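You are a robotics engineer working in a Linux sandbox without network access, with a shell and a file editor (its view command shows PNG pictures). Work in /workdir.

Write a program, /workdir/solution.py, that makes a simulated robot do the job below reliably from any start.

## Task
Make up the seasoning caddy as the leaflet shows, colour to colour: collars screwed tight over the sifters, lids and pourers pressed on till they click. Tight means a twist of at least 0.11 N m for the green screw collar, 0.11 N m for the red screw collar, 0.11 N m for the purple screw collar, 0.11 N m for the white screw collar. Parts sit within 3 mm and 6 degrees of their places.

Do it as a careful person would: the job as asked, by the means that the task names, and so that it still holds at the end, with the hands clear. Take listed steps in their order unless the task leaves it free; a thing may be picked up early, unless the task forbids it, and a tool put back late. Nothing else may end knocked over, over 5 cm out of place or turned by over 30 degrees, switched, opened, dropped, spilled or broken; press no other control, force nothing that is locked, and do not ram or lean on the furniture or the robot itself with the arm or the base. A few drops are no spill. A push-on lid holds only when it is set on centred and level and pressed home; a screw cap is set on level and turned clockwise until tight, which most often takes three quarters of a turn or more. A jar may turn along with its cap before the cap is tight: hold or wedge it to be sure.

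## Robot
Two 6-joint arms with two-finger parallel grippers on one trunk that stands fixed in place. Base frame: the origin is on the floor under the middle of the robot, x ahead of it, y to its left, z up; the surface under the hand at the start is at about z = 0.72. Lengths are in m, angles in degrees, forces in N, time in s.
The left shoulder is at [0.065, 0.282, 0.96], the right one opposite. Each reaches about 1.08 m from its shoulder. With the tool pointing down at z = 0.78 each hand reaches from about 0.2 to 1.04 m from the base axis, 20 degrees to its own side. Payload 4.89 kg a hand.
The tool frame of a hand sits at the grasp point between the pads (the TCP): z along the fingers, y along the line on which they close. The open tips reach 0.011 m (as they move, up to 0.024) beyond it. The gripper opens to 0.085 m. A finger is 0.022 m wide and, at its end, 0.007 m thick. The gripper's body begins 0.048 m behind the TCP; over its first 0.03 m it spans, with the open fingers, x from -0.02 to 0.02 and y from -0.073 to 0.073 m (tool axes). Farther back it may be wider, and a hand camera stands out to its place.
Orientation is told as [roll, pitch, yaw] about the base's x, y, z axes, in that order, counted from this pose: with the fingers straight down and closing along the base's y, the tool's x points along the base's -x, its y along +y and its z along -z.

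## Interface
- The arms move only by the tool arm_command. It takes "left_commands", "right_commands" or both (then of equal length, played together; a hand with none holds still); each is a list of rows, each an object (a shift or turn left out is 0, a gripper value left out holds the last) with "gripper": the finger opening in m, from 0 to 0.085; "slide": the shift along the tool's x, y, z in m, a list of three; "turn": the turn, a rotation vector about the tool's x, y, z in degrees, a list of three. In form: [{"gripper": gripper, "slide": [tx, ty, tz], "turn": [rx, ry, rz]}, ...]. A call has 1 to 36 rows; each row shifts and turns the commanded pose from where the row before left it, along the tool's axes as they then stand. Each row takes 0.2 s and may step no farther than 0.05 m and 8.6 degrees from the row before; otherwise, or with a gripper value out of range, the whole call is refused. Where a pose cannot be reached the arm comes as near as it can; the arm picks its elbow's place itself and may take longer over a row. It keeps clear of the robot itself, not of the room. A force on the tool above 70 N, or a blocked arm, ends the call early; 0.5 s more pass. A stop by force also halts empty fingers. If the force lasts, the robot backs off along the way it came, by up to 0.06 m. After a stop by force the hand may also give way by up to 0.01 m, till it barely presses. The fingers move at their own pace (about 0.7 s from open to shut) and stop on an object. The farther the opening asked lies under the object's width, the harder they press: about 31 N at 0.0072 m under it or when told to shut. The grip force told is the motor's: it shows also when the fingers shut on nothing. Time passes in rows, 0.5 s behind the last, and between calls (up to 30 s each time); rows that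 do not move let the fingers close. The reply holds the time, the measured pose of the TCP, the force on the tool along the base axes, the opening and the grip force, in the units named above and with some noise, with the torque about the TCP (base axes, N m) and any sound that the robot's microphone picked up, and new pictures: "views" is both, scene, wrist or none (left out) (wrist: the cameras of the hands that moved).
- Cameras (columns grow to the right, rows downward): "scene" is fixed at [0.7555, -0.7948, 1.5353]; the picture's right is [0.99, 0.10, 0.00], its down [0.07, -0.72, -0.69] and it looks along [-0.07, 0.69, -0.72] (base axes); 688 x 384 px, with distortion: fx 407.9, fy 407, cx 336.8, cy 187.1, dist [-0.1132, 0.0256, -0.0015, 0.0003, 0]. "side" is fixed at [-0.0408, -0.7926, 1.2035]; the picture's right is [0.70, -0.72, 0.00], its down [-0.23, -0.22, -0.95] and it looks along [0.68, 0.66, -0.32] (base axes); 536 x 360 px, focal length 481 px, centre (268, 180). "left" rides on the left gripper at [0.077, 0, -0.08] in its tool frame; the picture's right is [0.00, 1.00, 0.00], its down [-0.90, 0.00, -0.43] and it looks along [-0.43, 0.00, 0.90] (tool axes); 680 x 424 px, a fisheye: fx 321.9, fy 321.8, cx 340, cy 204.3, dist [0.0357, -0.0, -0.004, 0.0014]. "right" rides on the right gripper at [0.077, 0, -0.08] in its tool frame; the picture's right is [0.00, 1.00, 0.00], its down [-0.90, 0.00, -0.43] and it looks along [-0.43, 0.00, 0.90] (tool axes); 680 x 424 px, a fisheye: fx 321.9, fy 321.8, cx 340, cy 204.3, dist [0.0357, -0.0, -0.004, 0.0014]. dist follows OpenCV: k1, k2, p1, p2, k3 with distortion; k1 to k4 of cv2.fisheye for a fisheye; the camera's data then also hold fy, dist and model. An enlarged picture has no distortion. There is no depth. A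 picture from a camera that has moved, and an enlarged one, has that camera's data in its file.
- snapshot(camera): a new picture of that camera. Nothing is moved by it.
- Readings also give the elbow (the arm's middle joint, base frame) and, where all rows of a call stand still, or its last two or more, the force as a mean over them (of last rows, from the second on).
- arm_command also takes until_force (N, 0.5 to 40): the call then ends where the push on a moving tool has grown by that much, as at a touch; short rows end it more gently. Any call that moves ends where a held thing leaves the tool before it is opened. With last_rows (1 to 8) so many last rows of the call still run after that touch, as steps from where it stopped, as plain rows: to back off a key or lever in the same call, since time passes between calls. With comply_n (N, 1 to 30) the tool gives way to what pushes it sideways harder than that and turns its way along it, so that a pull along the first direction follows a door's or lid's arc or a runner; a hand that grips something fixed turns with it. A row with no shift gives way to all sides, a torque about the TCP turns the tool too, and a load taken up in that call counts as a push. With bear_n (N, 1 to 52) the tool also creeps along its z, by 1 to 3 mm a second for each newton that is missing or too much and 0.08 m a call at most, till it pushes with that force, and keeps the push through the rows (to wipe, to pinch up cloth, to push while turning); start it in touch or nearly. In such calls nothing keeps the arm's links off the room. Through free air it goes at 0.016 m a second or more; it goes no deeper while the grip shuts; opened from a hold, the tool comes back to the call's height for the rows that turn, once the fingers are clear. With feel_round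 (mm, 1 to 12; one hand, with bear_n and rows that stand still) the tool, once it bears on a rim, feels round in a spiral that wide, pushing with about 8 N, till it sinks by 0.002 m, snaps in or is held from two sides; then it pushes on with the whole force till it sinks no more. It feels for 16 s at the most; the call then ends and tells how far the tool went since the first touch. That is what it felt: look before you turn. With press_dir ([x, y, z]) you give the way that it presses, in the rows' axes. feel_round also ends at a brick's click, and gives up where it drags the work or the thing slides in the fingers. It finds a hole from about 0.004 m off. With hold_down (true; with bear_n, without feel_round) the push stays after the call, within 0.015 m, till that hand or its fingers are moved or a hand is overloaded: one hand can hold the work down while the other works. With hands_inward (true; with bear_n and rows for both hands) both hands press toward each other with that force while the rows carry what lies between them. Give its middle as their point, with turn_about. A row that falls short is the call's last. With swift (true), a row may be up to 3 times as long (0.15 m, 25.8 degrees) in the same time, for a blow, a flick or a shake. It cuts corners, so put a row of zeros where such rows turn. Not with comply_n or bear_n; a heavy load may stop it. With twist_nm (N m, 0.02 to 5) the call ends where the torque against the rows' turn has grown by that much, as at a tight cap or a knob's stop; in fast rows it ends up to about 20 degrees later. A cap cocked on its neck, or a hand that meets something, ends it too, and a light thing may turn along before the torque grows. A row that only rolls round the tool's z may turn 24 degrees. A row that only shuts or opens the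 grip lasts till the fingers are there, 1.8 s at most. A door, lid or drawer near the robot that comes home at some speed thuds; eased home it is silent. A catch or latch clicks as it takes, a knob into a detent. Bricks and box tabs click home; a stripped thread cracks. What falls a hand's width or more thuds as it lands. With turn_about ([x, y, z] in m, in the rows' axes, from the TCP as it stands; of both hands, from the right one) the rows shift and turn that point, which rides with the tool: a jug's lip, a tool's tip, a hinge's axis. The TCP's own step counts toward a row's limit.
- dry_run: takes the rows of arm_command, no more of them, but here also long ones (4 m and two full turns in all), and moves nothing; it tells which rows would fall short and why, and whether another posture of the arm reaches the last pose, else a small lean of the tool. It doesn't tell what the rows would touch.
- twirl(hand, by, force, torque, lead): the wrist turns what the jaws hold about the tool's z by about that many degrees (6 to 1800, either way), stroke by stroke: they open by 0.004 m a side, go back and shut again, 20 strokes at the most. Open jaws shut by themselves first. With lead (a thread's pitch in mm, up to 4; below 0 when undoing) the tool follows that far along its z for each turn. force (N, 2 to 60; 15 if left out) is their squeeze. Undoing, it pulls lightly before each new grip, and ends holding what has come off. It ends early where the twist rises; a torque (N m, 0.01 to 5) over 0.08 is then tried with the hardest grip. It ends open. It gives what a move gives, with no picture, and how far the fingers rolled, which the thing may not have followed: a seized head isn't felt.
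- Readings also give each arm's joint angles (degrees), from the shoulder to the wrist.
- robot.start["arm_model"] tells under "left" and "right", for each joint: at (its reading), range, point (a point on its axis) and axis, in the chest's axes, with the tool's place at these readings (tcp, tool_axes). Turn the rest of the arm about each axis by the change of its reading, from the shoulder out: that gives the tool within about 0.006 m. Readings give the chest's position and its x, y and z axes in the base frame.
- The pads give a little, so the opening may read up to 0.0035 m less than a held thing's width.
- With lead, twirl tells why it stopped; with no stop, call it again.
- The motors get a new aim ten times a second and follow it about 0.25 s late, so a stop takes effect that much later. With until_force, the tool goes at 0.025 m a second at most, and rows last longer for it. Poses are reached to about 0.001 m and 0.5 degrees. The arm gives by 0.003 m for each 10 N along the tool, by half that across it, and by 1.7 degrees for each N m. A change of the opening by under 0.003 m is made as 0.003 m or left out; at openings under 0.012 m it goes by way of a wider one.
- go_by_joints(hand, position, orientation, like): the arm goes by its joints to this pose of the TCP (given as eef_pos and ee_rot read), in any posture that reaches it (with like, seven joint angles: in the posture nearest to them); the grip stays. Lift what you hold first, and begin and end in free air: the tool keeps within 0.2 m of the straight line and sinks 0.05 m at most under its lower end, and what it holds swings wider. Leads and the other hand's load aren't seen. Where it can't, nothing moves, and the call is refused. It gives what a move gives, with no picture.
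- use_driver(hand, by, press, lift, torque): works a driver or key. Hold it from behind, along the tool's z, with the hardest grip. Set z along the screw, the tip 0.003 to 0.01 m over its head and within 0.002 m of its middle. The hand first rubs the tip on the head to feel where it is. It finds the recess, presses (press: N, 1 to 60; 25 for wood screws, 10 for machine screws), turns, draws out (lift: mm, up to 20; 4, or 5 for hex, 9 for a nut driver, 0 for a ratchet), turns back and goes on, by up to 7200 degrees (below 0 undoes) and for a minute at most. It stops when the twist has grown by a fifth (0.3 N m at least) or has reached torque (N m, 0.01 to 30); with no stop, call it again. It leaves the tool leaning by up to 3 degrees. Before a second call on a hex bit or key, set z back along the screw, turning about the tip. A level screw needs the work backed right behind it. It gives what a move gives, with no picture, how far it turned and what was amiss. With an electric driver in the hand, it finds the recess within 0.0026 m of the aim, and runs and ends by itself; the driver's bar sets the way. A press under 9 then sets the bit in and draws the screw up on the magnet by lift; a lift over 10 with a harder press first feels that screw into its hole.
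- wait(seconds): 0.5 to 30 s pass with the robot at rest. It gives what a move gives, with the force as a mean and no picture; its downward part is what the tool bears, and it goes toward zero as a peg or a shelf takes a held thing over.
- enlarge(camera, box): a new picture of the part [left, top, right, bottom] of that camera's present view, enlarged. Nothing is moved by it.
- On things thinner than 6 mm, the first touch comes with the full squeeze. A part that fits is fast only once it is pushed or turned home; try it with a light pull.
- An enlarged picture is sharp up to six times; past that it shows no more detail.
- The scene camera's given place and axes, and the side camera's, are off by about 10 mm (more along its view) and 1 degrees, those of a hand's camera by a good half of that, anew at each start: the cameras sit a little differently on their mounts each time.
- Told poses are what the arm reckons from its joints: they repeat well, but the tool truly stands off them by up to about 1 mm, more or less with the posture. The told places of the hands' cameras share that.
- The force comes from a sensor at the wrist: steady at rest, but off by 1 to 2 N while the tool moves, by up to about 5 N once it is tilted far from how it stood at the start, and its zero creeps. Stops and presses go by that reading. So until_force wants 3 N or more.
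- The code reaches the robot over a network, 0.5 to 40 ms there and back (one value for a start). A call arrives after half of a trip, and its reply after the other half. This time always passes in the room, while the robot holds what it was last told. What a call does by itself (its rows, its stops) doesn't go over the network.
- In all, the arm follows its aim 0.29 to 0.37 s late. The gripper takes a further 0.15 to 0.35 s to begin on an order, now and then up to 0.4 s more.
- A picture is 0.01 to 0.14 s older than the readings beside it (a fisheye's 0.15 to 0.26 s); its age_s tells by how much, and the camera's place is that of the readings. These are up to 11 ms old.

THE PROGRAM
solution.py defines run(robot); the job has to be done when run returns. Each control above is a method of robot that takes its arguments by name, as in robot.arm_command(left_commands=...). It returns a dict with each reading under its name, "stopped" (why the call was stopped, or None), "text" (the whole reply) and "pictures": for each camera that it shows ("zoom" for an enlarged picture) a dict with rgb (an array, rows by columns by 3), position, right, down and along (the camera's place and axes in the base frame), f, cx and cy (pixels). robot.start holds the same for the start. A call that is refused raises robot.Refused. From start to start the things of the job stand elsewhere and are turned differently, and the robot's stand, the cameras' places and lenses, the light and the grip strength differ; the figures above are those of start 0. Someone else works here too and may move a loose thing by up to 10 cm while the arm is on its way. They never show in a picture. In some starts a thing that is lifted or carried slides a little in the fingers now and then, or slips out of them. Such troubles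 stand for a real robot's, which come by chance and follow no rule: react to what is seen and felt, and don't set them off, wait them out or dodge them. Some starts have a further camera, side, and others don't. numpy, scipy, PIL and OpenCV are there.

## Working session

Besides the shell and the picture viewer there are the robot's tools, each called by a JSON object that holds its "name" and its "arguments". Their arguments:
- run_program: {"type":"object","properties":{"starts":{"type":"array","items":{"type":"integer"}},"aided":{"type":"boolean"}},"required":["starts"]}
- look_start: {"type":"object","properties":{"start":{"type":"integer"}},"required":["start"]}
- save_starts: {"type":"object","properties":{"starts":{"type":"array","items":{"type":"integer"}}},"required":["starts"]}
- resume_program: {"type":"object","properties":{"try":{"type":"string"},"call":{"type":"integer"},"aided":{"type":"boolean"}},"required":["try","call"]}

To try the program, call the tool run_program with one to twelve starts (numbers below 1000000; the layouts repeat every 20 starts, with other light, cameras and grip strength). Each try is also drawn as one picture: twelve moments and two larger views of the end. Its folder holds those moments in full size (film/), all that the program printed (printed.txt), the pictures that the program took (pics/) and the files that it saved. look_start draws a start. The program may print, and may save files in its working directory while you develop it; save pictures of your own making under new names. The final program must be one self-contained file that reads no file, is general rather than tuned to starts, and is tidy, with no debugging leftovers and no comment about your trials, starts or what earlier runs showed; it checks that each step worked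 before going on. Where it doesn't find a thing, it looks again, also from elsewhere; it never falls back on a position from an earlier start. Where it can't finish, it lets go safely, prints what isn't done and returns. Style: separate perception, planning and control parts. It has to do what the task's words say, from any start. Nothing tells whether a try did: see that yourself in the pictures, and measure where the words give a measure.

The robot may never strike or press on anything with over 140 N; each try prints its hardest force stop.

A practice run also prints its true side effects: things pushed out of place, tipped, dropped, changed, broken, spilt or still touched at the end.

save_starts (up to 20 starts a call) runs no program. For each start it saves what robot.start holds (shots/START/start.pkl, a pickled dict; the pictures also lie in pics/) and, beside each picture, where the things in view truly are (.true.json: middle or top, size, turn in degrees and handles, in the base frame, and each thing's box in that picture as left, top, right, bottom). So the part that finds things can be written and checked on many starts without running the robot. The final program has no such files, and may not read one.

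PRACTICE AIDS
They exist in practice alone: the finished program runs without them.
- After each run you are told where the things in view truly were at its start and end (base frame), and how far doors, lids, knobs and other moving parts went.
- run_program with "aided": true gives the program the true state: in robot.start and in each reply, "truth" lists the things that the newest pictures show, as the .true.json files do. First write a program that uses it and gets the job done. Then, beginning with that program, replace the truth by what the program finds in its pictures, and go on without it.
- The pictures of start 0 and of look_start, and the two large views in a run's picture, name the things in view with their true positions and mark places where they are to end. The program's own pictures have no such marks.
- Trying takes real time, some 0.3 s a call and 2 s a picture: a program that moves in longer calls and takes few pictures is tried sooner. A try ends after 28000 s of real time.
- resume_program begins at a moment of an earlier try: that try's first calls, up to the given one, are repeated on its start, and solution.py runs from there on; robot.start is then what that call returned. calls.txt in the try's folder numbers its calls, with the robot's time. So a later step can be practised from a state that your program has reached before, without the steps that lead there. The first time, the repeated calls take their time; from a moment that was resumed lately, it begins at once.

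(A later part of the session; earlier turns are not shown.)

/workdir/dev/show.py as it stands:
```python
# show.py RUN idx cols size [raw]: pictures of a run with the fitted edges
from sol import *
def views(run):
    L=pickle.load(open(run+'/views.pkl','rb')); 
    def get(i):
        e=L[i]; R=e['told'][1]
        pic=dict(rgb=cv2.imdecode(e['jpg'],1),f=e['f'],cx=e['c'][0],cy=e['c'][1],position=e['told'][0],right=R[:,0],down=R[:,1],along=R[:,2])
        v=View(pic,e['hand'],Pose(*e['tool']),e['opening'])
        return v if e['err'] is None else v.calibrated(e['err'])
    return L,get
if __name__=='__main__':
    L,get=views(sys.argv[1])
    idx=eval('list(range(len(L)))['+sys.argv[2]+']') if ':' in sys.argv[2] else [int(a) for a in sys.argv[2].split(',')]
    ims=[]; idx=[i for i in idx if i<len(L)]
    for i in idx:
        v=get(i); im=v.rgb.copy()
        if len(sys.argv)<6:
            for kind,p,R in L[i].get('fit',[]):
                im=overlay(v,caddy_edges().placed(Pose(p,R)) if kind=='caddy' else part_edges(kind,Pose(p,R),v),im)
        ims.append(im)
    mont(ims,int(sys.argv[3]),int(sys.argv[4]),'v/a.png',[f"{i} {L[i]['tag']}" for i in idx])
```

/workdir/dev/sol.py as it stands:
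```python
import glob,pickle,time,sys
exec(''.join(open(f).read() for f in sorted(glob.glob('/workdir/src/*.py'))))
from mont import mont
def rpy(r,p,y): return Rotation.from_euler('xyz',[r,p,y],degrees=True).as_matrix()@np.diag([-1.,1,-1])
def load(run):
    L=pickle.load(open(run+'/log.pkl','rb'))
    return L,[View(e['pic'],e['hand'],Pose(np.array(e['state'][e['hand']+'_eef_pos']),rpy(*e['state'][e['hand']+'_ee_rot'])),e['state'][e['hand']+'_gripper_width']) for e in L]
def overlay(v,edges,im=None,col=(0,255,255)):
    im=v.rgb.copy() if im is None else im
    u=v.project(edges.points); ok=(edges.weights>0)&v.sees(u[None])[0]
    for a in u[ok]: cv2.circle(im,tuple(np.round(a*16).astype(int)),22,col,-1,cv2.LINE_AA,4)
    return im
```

```bash
cd /workdir && cat src/75_handle.py src/80_seat.py src/90_job.py; cat dev/hook.py
```

```text
# ======================================================================================================================
# The job: picking up and putting down
# ======================================================================================================================

def take(cell, arm, thing, grasp):
    """Looks at the part from close by, lowers the open fingers round it, grips it and lifts it a little."""
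    grip = grasp.inverse() @ thing.pose
    above = UP * (thing.outline()[:, 2].max() + HOVER - grasp.p[2])
    arm.set_opening(clear_opening(thing))
    cell.travel(arm, grasp.shifted(above))
    confirm(arm, thing)
    grasp = thing.pose @ grip.inverse()
    arm.move(grasp.shifted(above - UP * 0.02))
    if arm.feel_toward(grasp, 5):
        raise Missing(thing)
    confirm(arm, thing)
    arm.move(thing.pose @ grip.inverse())
    arm.close_on(thing)
    cell.scene.loose.remove(thing)
    arm.rise(arm.pose.p[2] + 0.015)
    check_hold(arm)


def put_down(cell, arm, pitch=0.0):
    """Sets the held part on a free spot of the table, pitched by this much and so that the worker can go on with it."""
    scene, part, worker = cell.scene, arm.held, cell.worker
    attitude = part.at(arm.pose.nudged((0, 0, 0, 0, pitch, 0)) @ part.pose).settled()

    def handy(thing):
        if thing.attitude == UPRIGHT or thing.attitude not in thing.shape.attitudes:
            return True
        return any(roomiest(scene, worker.chain, grasps[::3], open_hand(thing), None) for grasps, _ in rolling_grasps(thing))

    for spot in free_spots(scene, {arm.chain, worker.chain}):
        rests = [part.resting(spot, turn("z", angle) @ attitude) for angle in np.radians(np.arange(0, 360, 20))]
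        tool = cell.choose(arm, [rest.pose @ part.pose.inverse() for rest in rests if handy(rest)], open_hand(part))
        if tool:
            break
    else:
        raise Setback(f"no room to put the {part} down")
    rest = tool @ part.pose
    cell.travel(arm, tool.shifted(UP * 0.04))
    if seen_in_hand(arm):
        tool = rest @ part.pose.inverse()
    arm.move(tool.shifted(UP * 0.02))
    arm.feel_toward(tool.shifted(-UP * 0.004), 4, row=0.003)
    if not arm.gripping() or arm.pose.p[2] > tool.p[2] + 0.015:
        raise Setback(f"the {part} did not come down on the table")
    part = part.resting(arm.release().middle[:2], rest.R)
    scene.take_in([part])
    arm.rise_over(part)
    if part.attitude not in part.shape.attitudes:
        look_round(cell, part.middle)


def bring(cell, thing):
    """Moves a part a step nearer to standing where the worker can take it from straight above."""
    ways = ways_to_bring(thing)
    near, far = sorted(cell.arms, key=lambda arm: level_gap(arm.chain.base, thing.middle))
    for arm, chosen in ((near, ways[:3]), (far, ways[:3]), (near, ways[3:]), (far, ways[3:])):
        for grasps, pitch in chosen:
            grasp = cell.choose(arm, grasps, open_hand(thing), thing.middle)
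            if grasp:
                take(cell, arm, thing, grasp)
                put_down(cell, arm, pitch)
                return
    raise Missing(thing)


def pick_up(cell, kind, colour):
    """Ends with the part for this place held upright in the worker's hand."""
    for _ in range(6):
        thing = find(cell, kind, colour)
        grasps = standing_grasps(thing, 0) if thing.attitude == UPRIGHT else []
        grasp = cell.choose(cell.worker, grasps, open_hand(thing), thing.middle)
        if grasp:
            take(cell, cell.worker, thing, grasp)
            return
        bring(cell, thing)
    raise Setback(f"the {thing} cannot be brought within reach")


# ======================================================================================================================
# The job: putting the parts in their places
# ======================================================================================================================

TIGHTENING_TORQUE = 0.25  # N m; a good margin over the twist that counts as tight
TWIRL_OPENING = 0.07
PRESSING_FORCE = 35
CLICK = re.compile("snap|click")
LANDINGS = {  # the force of the first touch in its place, and how high over its seat a part may stand then
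    "jar": (6, 0.004), "cruet": (6, 0.004), "sifter": (4, 0.002), "collar": (4, THREAD_TRAVEL + 0.003),
    "lid": (4, 0.0035), "pourer": (4, 0.008)}
PRESSING_OPENINGS = {"collar": 0.029, "lid": 0.016, "pourer": 0.014}  # puts the fingertips on the part's flat top


def screwing_hand():
    """Points over the room that the hand sweeps as it screws."""
    points = hand_points(TWIRL_OPENING)
    return np.concatenate([points @ turn("z", angle).T for angle in np.radians((-90, -45, 0, 45, 90))])


def line_up(cell, colour):
    """Brings the held part level and exactly over its place, just short of touching. Returns the pose to end in."""
    arm, scene = cell.worker, cell.scene
    part = arm.held
    goal = scene.place_of(part.kind, colour)
    options = [goal.nudged((0, 0, 0, 0, 0, angle)) @ part.pose.inverse() for angle in fitting_turns(part)]
    tool = cell.choose(arm, options, screwing_hand() if part.kind == "collar" else open_hand(part), goal.p)
    if tool is None:
        raise BadHold(f"no room to set the {part} in its place")
    turned = goal.inverse() @ tool @ part.pose
    rim = TABLE + CADDY_HEIGHT
    if part.kind in BASE_OF:
        rim = scene.seated_thing(BASE_OF[part.kind], colour).outline()[:, 2].max()

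    def tool_at(foot):
        end = scene.place_of(part.kind, colour) @ turned
        return end.shifted(UP * (foot - end.p[2])) @ part.pose.inverse()

    cell.travel(arm, tool_at(max(rim + HOVER, CARRY_HEIGHT + 0.005)))
    track_caddy(scene, arm)
    arm.move(tool_at(rim + HOVER))
    check_hold(arm)
    if part.kind in BASE_OF and not measure_seated(scene, arm, BASE_OF[part.kind], colour):
        cell.done.discard((BASE_OF[part.kind], colour))
        raise BadHold(f"the place for the {part} is not seen clearly")
    arm.move(tool_at(rim + 0.007), pace=0.5)
    check_hold(arm)
    arm.move(tool_at(rim + 0.004))
    return tool_at(scene.place_of(part.kind, colour).p[2])


def set_on(cell, colour):
    """Lowers the held part onto its place, presses it if it is to click, and lets go of it."""
    arm, scene = cell.worker, cell.scene
    kind = arm.held.kind
    force, highest = LANDINGS[kind]
    end = line_up(cell, colour)
    arm.heard = ""
    touched = arm.feel_toward(end.shifted(-UP * 0.004), force, row=0.002)
    if not (touched and arm.gripping() and arm.pose.p[2] - end.p[2] < highest):
        raise Setback(f"the {arm.held} did not go into its place")
    scene.seat(kind, colour, arm.load()[0].pose)
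    if kind in ("lid", "pourer"):
        arm.feel_toward(arm.aim.shifted(-UP * 0.013), 15, row=0.001)
    part = arm.release()
    if kind != "collar":
        arm.rise_over(part)


def over_seated(cell, kind, colour, body, twist):
    """A tool pose with which to come down on the middle of a seated part's top."""
    thing = cell.scene.seated_thing(kind, colour)
    top = thing.pose.p + UP * (thing.length + fingertip(0.02))
    poses = [hand_pose(top, yaw) for yaw in np.radians(np.arange(0, 360, 20))]
    ranked = roomiest(cell.scene, cell.worker.chain, poses, body, top, twist)
    if not ranked:
        raise Setback(f"no room over the {thing}")
    return ranked[0]


def hover_over(cell, kind, colour, twist):
    arm = cell.worker
    cell.travel(arm, over_seated(cell, kind, colour, arm.body(), twist).shifted(UP * 0.07))
    track_caddy(cell.scene, arm)


def check_seated(cell, kind, colour):
    """Makes sure by eye that a part is in its place, from other sides too if the first look does not show it."""
    for twist in (None, *np.radians((80, -80, 0))):
        if twist is not None:
            hover_over(cell, kind, colour, twist)
        if measure_seated(cell.scene, cell.worker, kind, colour):
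            return
    thing = cell.scene.seated_thing(kind, colour)
    del cell.scene.seated[kind, colour]
    raise Missing(thing)


def press_top(cell, kind, colour, force):
    """Presses on a seated part with the fingertips. Returns how far its top stands above where it should."""
    arm = cell.worker
    opening = PRESSING_OPENINGS[kind]
    tool = over_seated(cell, kind, colour, hand_points(opening), arm.twist)
    tool = tool.shifted(UP * (fingertip(opening) - fingertip(0.02)))
    arm.set_opening(opening)
    arm.move(tool.shifted(UP * (arm.pose.p[2] - tool.p[2])))
    arm.move(tool.shifted(UP * 0.014))
    if not arm.feel_toward(tool.shifted(-UP * 0.005), 4, row=0.002):
        raise Setback(f"the {colour} {kind} is not under the fingers")
    if force > 4:
        arm.feel_toward(tool.shifted(-UP * 0.022), force, row=0.001)
    proud = arm.pose.p[2] - tool.p[2]
    arm.rise(tool.p[2] + 0.05)
    return proud


def press_home(cell, kind, colour):
    """Presses a lid or pourer harder, with the fingertips, if it has not clicked yet."""
    arm = cell.worker
    check_seated(cell, kind, colour)
    if not CLICK.search(arm.heard):
        proud = press_top(cell, kind, colour, PRESSING_FORCE)
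        if not CLICK.search(arm.heard) and proud > 0.0005:
            cell.scene.loosen(kind, colour)
            raise Setback(f"the {colour} {kind} did not click")


def round_collar(cell, colour, raised):
    """Brings the open fingers down round a seated collar, upright and with room to screw. Returns the collar."""
    arm = cell.worker
    collar = cell.scene.seated_thing("collar", colour)
    collar.pose = collar.pose.shifted(UP * raised)
    grasps = roomiest(cell.scene, arm.chain, standing_grasps(collar, 0), screwing_hand(), collar.middle, arm.twist)
    if not grasps:
        raise Setback(f"no room for the fingers round the {collar}")
    arm.set_opening(clear_opening(collar))
    arm.move(grasps[0].shifted(UP * (arm.pose.p[2] - grasps[0].p[2])))
    if arm.feel_toward(grasps[0], 5):
        raise Setback(f"the fingers do not go round the {collar}")
    return collar


def square_up(cell, colour):
    """Turns a jar back by its collar where tightening has left it askew in its pocket."""
    arm = cell.worker
    for _ in range(3):
        skew = jar_skew(cell.scene, arm, colour)
        if skew is None or abs(skew) < np.radians(2):
            return
        arm.close_on(round_collar(cell, colour, 0.0))
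        arm.move(Pose(arm.aim.p, turn("z", -skew) @ arm.aim.R), pace=0.1)
        arm.rise_over(arm.release())


def screw_tight(cell, kind, colour):
    """Screws a collar down until the twist is reached and it sits at full depth; else unscrews it for a fresh start."""
    arm = cell.worker
    proud = THREAD_TRAVEL
    for _ in range(3):
        collar = round_collar(cell, colour, proud)
        tight = arm.twirl(1260, TIGHTENING_TORQUE)
        arm.rise_over(collar)
        proud = press_top(cell, kind, colour, 4)
        if tight and proud < 0.0015:
            check_seated(cell, kind, colour)
            square_up(cell, colour)
            return
    round_collar(cell, colour, proud)
    arm.twirl(-1080, 4 * TIGHTENING_TORQUE)
    arm.set_opening(TWIRL_OPENING)
    cell.scene.loosen(kind, colour)
    raise Setback(f"the {colour} collar did not screw down")


FINISHING = {"jar": check_seated, "sifter": check_seated, "collar": screw_tight,
             "lid": press_home, "cruet": check_seated, "pourer": press_home}


# ======================================================================================================================
# The job: its steps in order, and what to do when one fails
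# ======================================================================================================================

PLACES = [(kind, colour) for kind in STEPS for colour in SHAPES["jar" if kind == "sifter" else kind].colours]
ATTEMPT_TWISTS = np.radians((0, 0, 60, -60, 30, -30, 100, -100))


def recover(cell, setback, kind, colour):
    """Frees the hands where need be, and gets what is known of the scene in line with what is there."""
    scene, doubtful = cell.scene, []
    if isinstance(setback, Missing):
        scene.write_off(setback.thing)
        doubtful.append(setback.thing.middle)
    for arm in cell.arms:
        if arm.held and not arm.gripping():
            part = arm.release()
            doubtful.append(part.middle)
            if part.kind == kind and level_gap(part.middle, scene.place_of(kind, colour).p) < 0.005:
                scene.seat(kind, colour, part.pose)
                scene.loosen(kind, colour)
    if isinstance(setback, CaddyMoved):
        find_caddy(cell)
    for arm in cell.arms:
        ready = arm is cell.worker and arm.held and arm.held.kind == kind and arm.held.pose.R[2, 2] < -0.97
        if arm.held and (isinstance(setback, BadHold) or not ready):
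            put_down(cell, arm)
    for point in doubtful:
        look_round(cell, point)


def work_on(cell, kind, colour):
    """Takes the part for a place from wherever it has got to until it is fast there."""
    if (kind, colour) in cell.scene.seated:
        hover_over(cell, kind, colour, cell.twist)
    else:
        if cell.worker.held is None:
            pick_up(cell, kind, colour)
        set_on(cell, colour)
    FINISHING[kind](cell, kind, colour)
    cell.done.add((kind, colour))


def still_to_do(cell):
    return [place for place in PLACES if place not in cell.done]


def assemble(cell):
    """Works on the first place that is not done, again and again; each place gets so many attempts."""
    twists = {place: list(ATTEMPT_TWISTS) for place in PLACES}
    setback = None
    while still_to_do(cell):
        place = still_to_do(cell)[0]
        if not twists[place]:
            raise Stuck(f"every attempt at the {place[1]} place's {place[0]} has failed")
        cell.twist = twists[place].pop(0)
        try:
            if setback:
                recover(cell, setback, *place)
            work_on(cell, *place)
            setback = None
        except Setback as trouble:
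            setback = trouble
            print(f"Trying again: {setback}.")


def empty_hand(cell, arm):
    """Puts down what an arm still holds: on a free spot, or failing that on whatever is under it."""
    try:
        if arm.held and arm.gripping():
            put_down(cell, arm)
    except Setback:
        for part in arm.load():
            arm.feel_toward(arm.aim.shifted(UP * (TABLE - part.outline()[:, 2].min())), 4)
    if arm.held:
        arm.release()


def withdraw(cell):
    """Takes both hands out of the way, empty."""
    for arm in cell.arms:
        try:
            empty_hand(cell, arm)
            cell.park(arm)
        except (Setback, arm.robot.Refused) as trouble:
            print(f"The {arm.hand} arm could not withdraw: {trouble}.")


def run(robot):
    cell = Cell(robot)
    try:
        first_survey(cell)
        assemble(cell)
    except (Stuck, Setback, robot.Refused) as trouble:
        print(f"Giving up: {trouble}.")
    withdraw(cell)
    left = ", ".join(f"{kind} ({colour})" for kind, colour in still_to_do(cell))
    print(f"Not done: {left}." if left else "The caddy is made up.")


# ---- dev hook
import pickle, time, sys, traceback, os
LOG = []
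np.set_printoptions(suppress=True, linewidth=200)
def mm(v): return (np.asarray(v) * 1000).round(1).tolist()
def deg(R): return Rotation.from_matrix(R).as_rotvec(degrees=True).round(1).tolist()
_OUT = open('trace.txt', 'w')
def tr(*a): print(*a, file=_OUT, flush=True)
_pic = Arm.picture
def _picture(self, box):
    v = _pic(self, box)
    f = sys._getframe(2)
    LOG.append(dict(tag=f.f_code.co_name, hand=self.hand, jpg=cv2.imencode('.jpg', v.rgb, [1, 96])[1], f=v.focus, c=v.centre,
                    told=(v.told.p, v.told.R), tool=(v.tool.p, v.tool.R), opening=v.opening, err=self.mount_error, t=self.readings['time_s']))
    return v
Arm.picture = _picture
_call = Arm.call
def _c(self, name, **k):
    r = _call(self, name, **k)
    extra = [t for t in r['text'].split('\n') if not t.startswith(('left_', 'right_', 'chest', 'time_s')) and 'joints allow' not in t]
    opts = {a: b for a, b in k.items() if not a.endswith('_commands')}
    if extra or (opts and list(opts) != ['until_force']):
        tr('   ', r['time_s'], name, opts, mm(self.pose.p), 'F', r[self.hand + '_force'], 'T', r[self.hand + '_ft_torque'], 'w', r[self.hand + '_gripper_width'], [e.replace('the force on the tool changed by as much as was asked','UF').split('; the commanded pose')[0][:400] for e in extra])
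    return r
Arm.call = _c
def _wrap(name, show):
    f = globals()[name]
    def g(*a, **k):
        r = f(*a, **k)
        if sys._getframe(1).f_code.co_name not in ('detect',): show(r, *a, **k)
        return r
    globals()[name] = g
def _note(kind, pose): LOG[-1].setdefault('fit', []).append((kind, pose.p, pose.R))
def _s1(r, thing, views, *a): _note(thing.kind, r.pose); tr(' pic', len(LOG) - 1, 'table', thing, mm(r.pose.p), 'd', mm(r.pose.p - thing.pose.p)[:2], deg(r.pose.R @ thing.pose.R.T)[2], 'q', round(r.score, 2))
def _s2(r, thing, view, *a, **k): _note(thing.kind, r.pose); tr(' pic', len(LOG) - 1, 'top', thing, mm(r.pose.p), 'd', mm(r.pose.p - thing.pose.p)[:2], deg(r.pose.R @ thing.pose.R.T)[2], 'q', round(r.score, 2))
def _s3(r, thing, view): grip = thing.pose; _note(thing.kind, view.tool @ r[0]); tr(' pic', len(LOG) - 1, 'hand', thing, mm(r[0].p), 'd', mm(r[0].p - grip.p), deg(r[0].R @ grip.R.T), 'q', round(r[1], 2), 'w', view.opening)
def _s4(r, views, guess): _note('caddy', r[0]); tr(' pic', len(LOG) - 1, 'caddy', mm(r[0].p)[:2], 'd', mm(r[0].p - guess.p)[:2], deg(r[0].R @ guess.R.T)[2], 'q', round(r[1], 2))
def _s5(r, *a): tr('calibrate', mm(r[0][:3]), np.degrees(r[0][3:]).round(2), mm(r[1].p), round(np.degrees(r[1].yaw), 2), 'q', round(r[2], 2))
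_wrap('fit_on_table', _s1); _wrap('fit_seated', _s2); _wrap('fit_in_hand', _s3); _wrap('fit_caddy', _s4); _wrap('exact_mount', _s5); _wrap('find_leaflet', lambda r, *a: tr('leaflet', mm(r[0].p), round(np.degrees(r[0].yaw), 1), 'q', round(r[1], 2)))
def dump(): pickle.dump(LOG, open('views.pkl', 'wb'))
def truth(job, word=''):
    r = job.worker.robot.snapshot(camera='scene')
    for t in r.get('truth', []):
        if word in t['name']: tr('  TRUE', t['name'], mm(t['centre']), t['yaw'], t['tilt'], mm(t['foot_top_z']))
def save_state(job, name):
    """For resume_program: prints the number of calls by the time."""
    S = dict(arms=[{k: v for k, v in a.__dict__.items() if k not in ('robot', 'readings')} for a in job.arms],
             job={k: v for k, v in job.__dict__.items() if k not in ('arms', 'worker')}, worker=job.worker.hand)
    def plain(o):
        if isinstance(o, (Pose, Thing, Scene, Kinematics, Plan)): return ('@', type(o).__name__, plain(o.__dict__))
        if isinstance(o, dict): return {k: plain(v) for k, v in o.items()}
        if isinstance(o, list): return [plain(v) for v in o]
        if isinstance(o, tuple): return tuple(plain(v) for v in o)
        return o
    pickle.dump(plain(S), open(name + '.pkl', 'wb')); tr('STATE', name, job.worker.readings['time_s'])
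def load_state(robot, path):
    def back(o):
        if isinstance(o, tuple) and len(o) == 3 and isinstance(o[0], str) and o[0] == '@':
            x = object.__new__(globals()[o[1]]); x.__dict__.update(back(o[2])); return x
        if isinstance(o, dict): return {k: back(v) for k, v in o.items()}
        if isinstance(o, list): return [back(v) for v in o]
        if isinstance(o, tuple): return tuple(back(v) for v in o)
        return o
    S = back(pickle.load(open(path, 'rb'))); job = object.__new__(Cell); job.__dict__.update(S['job']); job.arms = []
    readings = dict(robot.wait(seconds=0.5))
    for d in S['arms']:
        a = object.__new__(Arm); a.__dict__.update(d); a.robot = robot; a.readings = readings; a.aim = a.pose; a.heard = ''; job.arms.append(a)
    job.__dict__.setdefault('done', set(job.scene.seated))
    job.arms.sort(key=lambda a: a.hand != S['worker'])
    return job
def _step(name):
    f = globals()[name]
    def g(cell, *a, **k):
        tr('#', cell.worker.readings['time_s'], name, *[x.hand if isinstance(x, Arm) else (mm(x.p), round(np.degrees(x.yaw)), 'lean', round(np.degrees(np.arcsin(x.R[2, 0])))) if isinstance(x, Pose) else mm(x) if isinstance(x, np.ndarray) and x.ndim == 1 else '' if isinstance(x, np.ndarray) else x for x in a])
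        r = f(cell, *a, **k)
        if name in ('first_survey', 'survey_again', 'look_round'): tr('  loose', len(cell.scene.loose), [f"{t}{('','(l)','(o)')[t.attitude]} {t.middle[0]:.3f} {t.middle[1]:.3f} {t.score:.2f}" for t in cell.scene.loose])
        if name == 'press_top': tr('  proud', mm(r))
        if name == 'work_on' and a[1] in ('green', 'yellow') or name == 'first_survey': save_state(cell, 's_' + (a[0] if a else 'survey'))
        return r
    globals()[name] = g
for _n in ('work_on', 'take', 'put_down', 'recover', 'look_round', 'survey_again', 'first_survey', 'find_caddy', 'press_top', 'hover_over', 'square_up', 'withdraw'): _step(_n)
_run = run
def run(robot):
    try: _run(robot)
    except Exception: traceback.print_exc()
    dump()
def go_on(robot, path):
    try:
        cell = load_state(robot, '/workdir/runs/' + path)
        assemble(cell)
        withdraw(cell)
    except Exception: traceback.print_exc()
    dump()
_recover = recover
def recover(cell, setback, *a):
    n = len(LOG); pic = cell.worker.robot.enlarge(camera='scene', box=[150, 40, 560, 384])['pictures']['zoom']['rgb']
    cv2.imwrite(f'rec_{n}.jpg', pic[..., ::-1]); dump()
    return _recover(cell, setback, *a)
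```

```bash
cd /workdir && cat dev/lr.py dev/t7.py dev/st.py | head -150
```

```text
# lr.py RUN,first,count,x,y ...: hypotheses near a point in some views, and what detect says
from st import *
A=('up','ly','ov')
for spec in sys.argv[1:]:
    run,a,n,x,y=spec.split(','); L,get=views('runs/'+run); V=[get(i) for i in range(int(a),int(a)+int(n))]; p=np.array([float(x),float(y),TABLE])
    t0=time.time(); D=detect(V,around(p,.17),ANY_WAY_UP,lambda p:False)
    print(spec,round(time.time()-t0,1),[f"{d}/{A[d.attitude]} {d.middle[0]:.3f} {d.middle[1]:.3f} {d.score:.2f}" for d in D])
    for g in propose(V,around(p,.08),ANY_WAY_UP):
        if level_gap(g.middle,p)>.015: continue
        S=best_views(V,g.middle,5)
        if not S: continue
        t=fit_on_table(g,S); q=np.median([fit_on_table(t,[v],(0.002,0.0015,0.001)).score for v in S[:3]]); P=paint_of(t,S)
        if t.score>.3: print('   ',t.kind,A[t.attitude],mm(t.middle)[:2],'g %.2f fit %.2f q %.2f'%(g.score,t.score,q),identify(t,S),None if P is None else P.astype(float).round(2),'' if t.attitude==LYING or t.kind not in PAINTED_RINGS else 'steps %.2f %.2f'%(ring_step(t,S,.016,.0195),ring_step(t,S,.004,.022)))
# t7.py RUN...: detection on the first survey
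from st import *
import sol
def survey(run):
    if '005' in run:
        L,V=load(run); E,p,R=pickle.load(open(run+'/cal.pkl','rb'))
        return [v.calibrated(E[v.hand]) for v,e in zip(V,L) if e['tag']=='survey'],Pose(p,R)
    V=survey_views(run)
    return V,fit_caddy(V,search_caddy(V)[0])[0]
if __name__=='__main__':
  for run in sys.argv[1:]:
    V,c=survey(run); t=time.time(); sc=Scene(c,find_leaflet(V,c)[0]); D=detect(V,WORK_AREA,AS_LAID_OUT,sc.ruled_out)
    want=['sifter']*4+[f'{c} {k}' for k in SHAPES if k!='sifter' for c in SHAPES[k].colours]; extra=[]; low=[]
    for d in D:
        if str(d) in want: want.remove(str(d)); low.append((str(d),round(float(d.score),2)))
        else: extra.append((str(d),round(float(d.score),2),d.middle[:2].round(3).tolist()))
    sc.take_in(D); sc.mark_spots(*bare_table(V,WORK_AREA))
    print(run[5:],'missing',want,'extra',extra,'low',low[-2:],'spots',len(sc.spots),round(time.time()-t,1))
from show import *
np.set_printoptions(suppress=True,linewidth=220)
def state(path):
    G=globals()
    def back(o):
        if isinstance(o, tuple) and len(o) == 3 and isinstance(o[0], str) and o[0] == '@':
            x = object.__new__(G[o[1]]); x.__dict__.update(back(o[2])); return x
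        if isinstance(o, dict): return {k: back(v) for k, v in o.items()}
        if isinstance(o, list): return [back(v) for v in o]
        if isinstance(o, tuple): return tuple(back(v) for v in o)
        return o
    S=back(pickle.load(open(path,'rb'))); return S['job']['scene'],{a['hand']:a['chain'] for a in S['arms']}
def mm(v): return (np.asarray(v)*1000).round(1).tolist()
def leaflet_box(P):
    w=LEAFLET_HALF_WIDTH; t=np.array([np.tan(LEAFLET_LEAN),0,1])*LEAFLET_HEIGHT
    return Edges.joined([line_edges((0,-w,0),(0,w,0),60)]+[line_edges((0,s*w,0),t+(0,s*w,0),40) for s in (-1,1)]+[line_edges(t+(0,-w,0),t+(0,w,0),60)]+[line_edges((0,s*w,0),(LEAFLET_DEPTH,s*w,0),20) for s in (-1,1)]+[line_edges((LEAFLET_DEPTH,-.5,0),(LEAFLET_DEPTH,.5,0),60)]).placed(P)

def mounts(run):
    S=pickle.load(open(run+'/s_survey.pkl','rb')); return {a['hand']:a['mount_error'] for a in S['arms']}
def survey_views(run):
    L,get=views(run); err=mounts(run)
    return [get(i).calibrated(err[e['hand']]) for i,e in enumerate(L[:15])]
```

```bash
cd /workdir && cat dev/e9.py dev/pick.py dev/pfit.py; ls dev; ls runs | tail -30
```

```text
def twin(t): return t.at(t.pose @ Pose(UP * t.length, turn('y', np.pi)))
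def nearest(cell, kind, colour, point):
    c = [t for t in cell.scene.loose if t.kind == kind and t.colour == colour and level_gap(t.middle, point) < 0.15]
    return min(c, key=lambda t: level_gap(t.middle, point), default=None)
def grab(cell, thing, ways):
    for grasps, lean in ways:
        for arm in sorted(cell.arms, key=lambda arm: level_gap(arm.chain.base, thing.middle)):
            g = cell.choose(arm, grasps, open_hand(thing), thing.middle)
            if g:
                take(cell, arm, thing, g); return arm, lean
    raise Setback('no roll grasp')
def seen(cell, thing, note):
    old = cell.scene.loose[0]
    if old in cell.scene.loose: cell.scene.loose.remove(old)
    n = len(LOG); look_round(cell, old.middle); new = nearest(cell, thing.kind, thing.colour, old.middle)
    print(note, str(thing), 'pics', n, old.middle[:2].round(3), 'want', old.attitude, 'got', new and (new.attitude, mm(new.middle - old.middle)[:2], round(float(new.score), 2)))
    if new is None: cell.scene.loose.insert(0, old); return old
    return new
def upset(cell, thing):
    if thing.kind == 'sifter':
        arm, lean = grab(cell, thing, [(standing_grasps(thing, ROLLING_LEANS[0]), ROLLING_LEANS[0])])
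        for spot in free_spots(cell.scene, {arm.chain, cell.worker.chain}):
            g = cell.choose(arm, [hand_pose((*spot, TABLE + 0.085), yaw, np.radians(-70)) for yaw in np.radians(np.arange(0, 360, 20))], open_hand(thing))
            if g: break
        cell.travel(arm, g); part = arm.release(); arm.rise(arm.pose.p[2] + 0.05)
        cell.scene.take_in([part.resting(part.middle[:2], turn('y', np.pi))])
        return seen(cell, thing, 'dropped')
    arm, lean = grab(cell, thing, [(standing_grasps(thing, l), l) for l in ROLLING_LEANS])
    put_down(cell, arm, -np.sign(lean) * np.pi / 2); thing = seen(cell, thing, 'on edge')
    if thing.attitude == LYING:
        arm, lean = grab(cell, thing, rolling_grasps(twin(thing)))
        put_down(cell, arm, -np.sign(lean) * np.pi / 2); thing = seen(cell, thing, 'overturned')
    return thing
def assemble(cell):
    for kind, colour in (('sifter', 'grey'), ('lid', 'green'), ('collar', 'white'), ('lid', 'white'), ('collar', 'purple'))[:3] if int(cell.scene.caddy.p[0] * 1e4) % 2 else (('sifter', 'grey'), ('lid', 'white'), ('collar', 'purple')):
        try:
            thing = upset(cell, cell.scene.likeliest(kind, colour))
            for _ in range(4):
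                if thing.attitude == UPRIGHT: break
                bring(cell, thing)
                thing = nearest(cell, kind, colour, cell.scene.loose[0].middle) if kind == 'sifter' else cell.scene.loose[0]
                print(' brought', str(thing), thing and thing.attitude)
            cell.scene.loose.remove(thing); cell.scene.loose.insert(0, thing); seen(cell, thing, 'end')
        except Exception as e:
            print('FAILED', kind, repr(e), traceback.format_exc().splitlines()[-5:-2:2])
            try: recover(cell, e, 'jar', 'white')
            except Exception as e: print('FAILED again', repr(e)); break
    cell.done.update(PLACES)
# pick.py cols size RUN:idx,idx ...: pictures of several runs with the fitted edges
from st import *
ims=[];tags=[]
for spec in sys.argv[3:]:
    run,idx=spec.split(':'); L,get=views('runs/'+run)
    for i in idx.split(','):
        raw=i.endswith('r'); i=int(i.rstrip('r')); v=get(i); im=v.rgb.copy()
        for kind,p,R in ([] if raw else L[i].get('fit',[])):
            im=overlay(v,caddy_edges().placed(Pose(p,R)) if kind=='caddy' else part_edges(kind,Pose(p,R),v),im)
        ims.append(im); tags.append(f"{run[-2:]} {i} {L[i]['tag']}")
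mont(ims,int(sys.argv[1]),int(sys.argv[2]),'v/a.png',tags)
from st import *
import glob
items=[]
for run in sorted(glob.glob('runs/022_*')):
    L,get=views(run); n=0
    for i,e in enumerate(L):
        for kind,p,R in e.get('fit',[])[-1:]:
            if kind=='pourer' and e['tag']=='confirm': items.append((run,i,get(i),Pose(p,R)))
print(len(items), sum(it[3].R[2,2]>.5 for it in items))
items=[it for it in items if it[3].R[2,2]>.5][::2]+[it for it in items if it[3].R[2,2]<.5][::8]
names='R footz tipz tipR holeR shz shR baseR basez bore s0 s1'.split()
p0=np.array([14,0,48.5,2.3,1.5,19.3,13.2,5.5,20.2,10.3,3.7,2.3])/1000
def edges(P,pose,view):
    R,footz,tipz,tipR,holeR,shz,shR,baseR,basez,bore,s0,s1=P
    eye=pose.to_local(view.camera.p); parts=[]
    def ring(z,r,rule):
        e=contour_edges(False,z,r); out=e.points*(1,1,0)/r; f=(unit(eye-e.points)*out).sum(1); e.weights=1.0*rule(f)*np.ones(56); parts.append(e)
    ring(footz,R,lambda f:(f>.08)|(eye[2]<0))
    ring(footz,bore,lambda f:eye[2]<-.01)
    ring(tipz,tipR,lambda f:(f<-.08)*(eye[2]>tipz)|(f>.08)*(eye[2]<tipz))
    ring(tipz,holeR,lambda f:eye[2]>tipz+.02)
    ring(shz,shR,lambda f:(f<-.1)*(eye[2]>.04)|(f>.1)*(eye[2]<0.0))
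    ring(basez,baseR,lambda f:(f>.1)*(eye[2]>.04))
    parts+=[flank_edges(eye,.002,.016,R,R),flank_edges(eye,.032,.047,s0,s1)]
    return Edges.joined(parts).placed(pose)
def pose(it,x):
    P=it[3]; R=turn('z',x[2]); m=P.to_world(UP*.01); return Pose(m+(x[0],x[1],0)+R@(P.p-m),R@P.R)
X=np.zeros((len(items),3)); P=p0.copy()
for rnd in range(5):
    Q=[]
    for k,it in enumerate(items):
        x,q=align(lambda x:[(it[2],edges(P,pose(it,X[k]+x),it[2]))],(.003,.003,.05*(it[3].R[2,2]<.5)),(.0015,.001,.0007,.0005)); X[k]+=x; Q.append(q)
    good=[k for k in range(len(items)) if Q[k]>.5]
    d,q=align(lambda d:[(items[k][2],edges(P+d,pose(items[k],X[k]),items[k][2])) for k in good],[.001]*len(P),(.001,.0007,.0005,.0004))
    P+=d; print(dict(zip(names,(P*1000).round(2).tolist())),round(q,2),np.round(Q,2).tolist())
mont([overlay(it[2],edges(P,pose(it,X[k]),it[2])) for k,it in enumerate(items)][::max(1,len(items)//12)][:12],4,480,'v/a.png',None)
bias.py
cal.py
core.py
crop.py
e1.py
e2.py
e3.py
e4.py
e5.py
e6.py
e7.py
e8.py
e9.py
ed.py
f1.py
f2.py
feat.pkl
feat.py
hook.py
hyp.py
lr.py
m1.py
m10.py
m11.py
m12.py
m13.py
m14.py
m15.py
m16.py
m17.py
m2.py
m3.py
m4.py
m5.py
m6.py
m7.py
m8.py
m9.py
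mont.py
pfit.py
pick.py
show.py
sol.py
st.py
t1.py
t10.py
t11.py
t12.py
t13.py
t2.py
t3.py
t3b.py
t4.py
t5.py
t6.py
t7.py
t8.py
t9.py
top.py
tr.sh
xlib.py
021_start0
021_start13
021_start16
021_start2
022_start0
022_start11
022_start13
022_start16
022_start2
022_start5
022_start7
022_start9
023_start20
023_start21
023_start22
023_start23
023_start24
023_start25
023_start26
023_start27
023_start28
023_start29
023_start30
023_start31
024_start12
024_start13
024_start14
024_start15
024_start17
024_start18
```

```bash
cd /workdir && export PYTHONPATH=$PYTHONPATH:dev && cat dev/show.py dev/sol.py dev/ed.py build.sh; python3 dev/pick.py 4 400 024_start12:69,44,46,51 024_start14:56 024_start15:61 024_start18:51 024_start13:34,36 024_start17:44,48 024_start12:55
```

```text
# show.py RUN idx cols size [raw]: pictures of a run with the fitted edges
from sol import *
def views(run):
    L=pickle.load(open(run+'/views.pkl','rb')); 
    def get(i):
        e=L[i]; R=e['told'][1]
        pic=dict(rgb=cv2.imdecode(e['jpg'],1),f=e['f'],cx=e['c'][0],cy=e['c'][1],position=e['told'][0],right=R[:,0],down=R[:,1],along=R[:,2])
        v=View(pic,e['hand'],Pose(*e['tool']),e['opening'])
        return v if e['err'] is None else v.calibrated(e['err'])
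    return L,get
if __name__=='__main__':
    L,get=views(sys.argv[1])
    idx=eval('list(range(len(L)))['+sys.argv[2]+']') if ':' in sys.argv[2] else [int(a) for a in sys.argv[2].split(',')]
    ims=[]; idx=[i for i in idx if i<len(L)]
    for i in idx:
        v=get(i); im=v.rgb.copy()
        if len(sys.argv)<6:
            for kind,p,R in L[i].get('fit',[]):
                im=overlay(v,caddy_edges().placed(Pose(p,R)) if kind=='caddy' else part_edges(kind,Pose(p,R),v),im)
        ims.append(im)
    mont(ims,int(sys.argv[3]),int(sys.argv[4]),'v/a.png',[f"{i} {L[i]['tag']}" for i in idx])
import glob,pickle,time,sys
exec(''.join(open(f).read() for f in sorted(glob.glob('/workdir/src/*.py'))))
from mont import mont
def rpy(r,p,y): return Rotation.from_euler('xyz',[r,p,y],degrees=True).as_matrix()@np.diag([-1.,1,-1])
def load(run):
    L=pickle.load(open(run+'/log.pkl','rb'))
    return L,[View(e['pic'],e['hand'],Pose(np.array(e['state'][e['hand']+'_eef_pos']),rpy(*e['state'][e['hand']+'_ee_rot'])),e['state'][e['hand']+'_gripper_width']) for e in L]
def overlay(v,edges,im=None,col=(0,255,255)):
    im=v.rgb.copy() if im is None else im
    u=v.project(edges.points); ok=(edges.weights>0)&v.sees(u[None])[0]
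    for a in u[ok]: cv2.circle(im,tuple(np.round(a*16).astype(int)),22,col,-1,cv2.LINE_AA,4)
    return im
def sub(path, a, b, n=1):
    s=open(path).read()
    assert s.count(a)>=1, (path, a)
    if n==1: assert s.count(a)==1, (path, a, s.count(a))
    open(path,'w').write(s.replace(a,b))
def between(path, a, b, new):
    """replaces from the start of a up to the start of b (b None: to the end)"""
    s=open(path).read()
    assert s.count(a)==1, (path, a, s.count(a))
    i=s.index(a); j=len(s) if b is None else s.index(b,i)
    open(path,'w').write(s[:i]+new+s[j:])
#!/bin/bash
# build.sh            -> final solution.py ; build.sh dev/x.py ... -> solution.py with these dev files appended
cd /workdir; cat src/*.py "$@" > solution.py; python3 -m py_compile solution.py && rm -rf __pycache__
```

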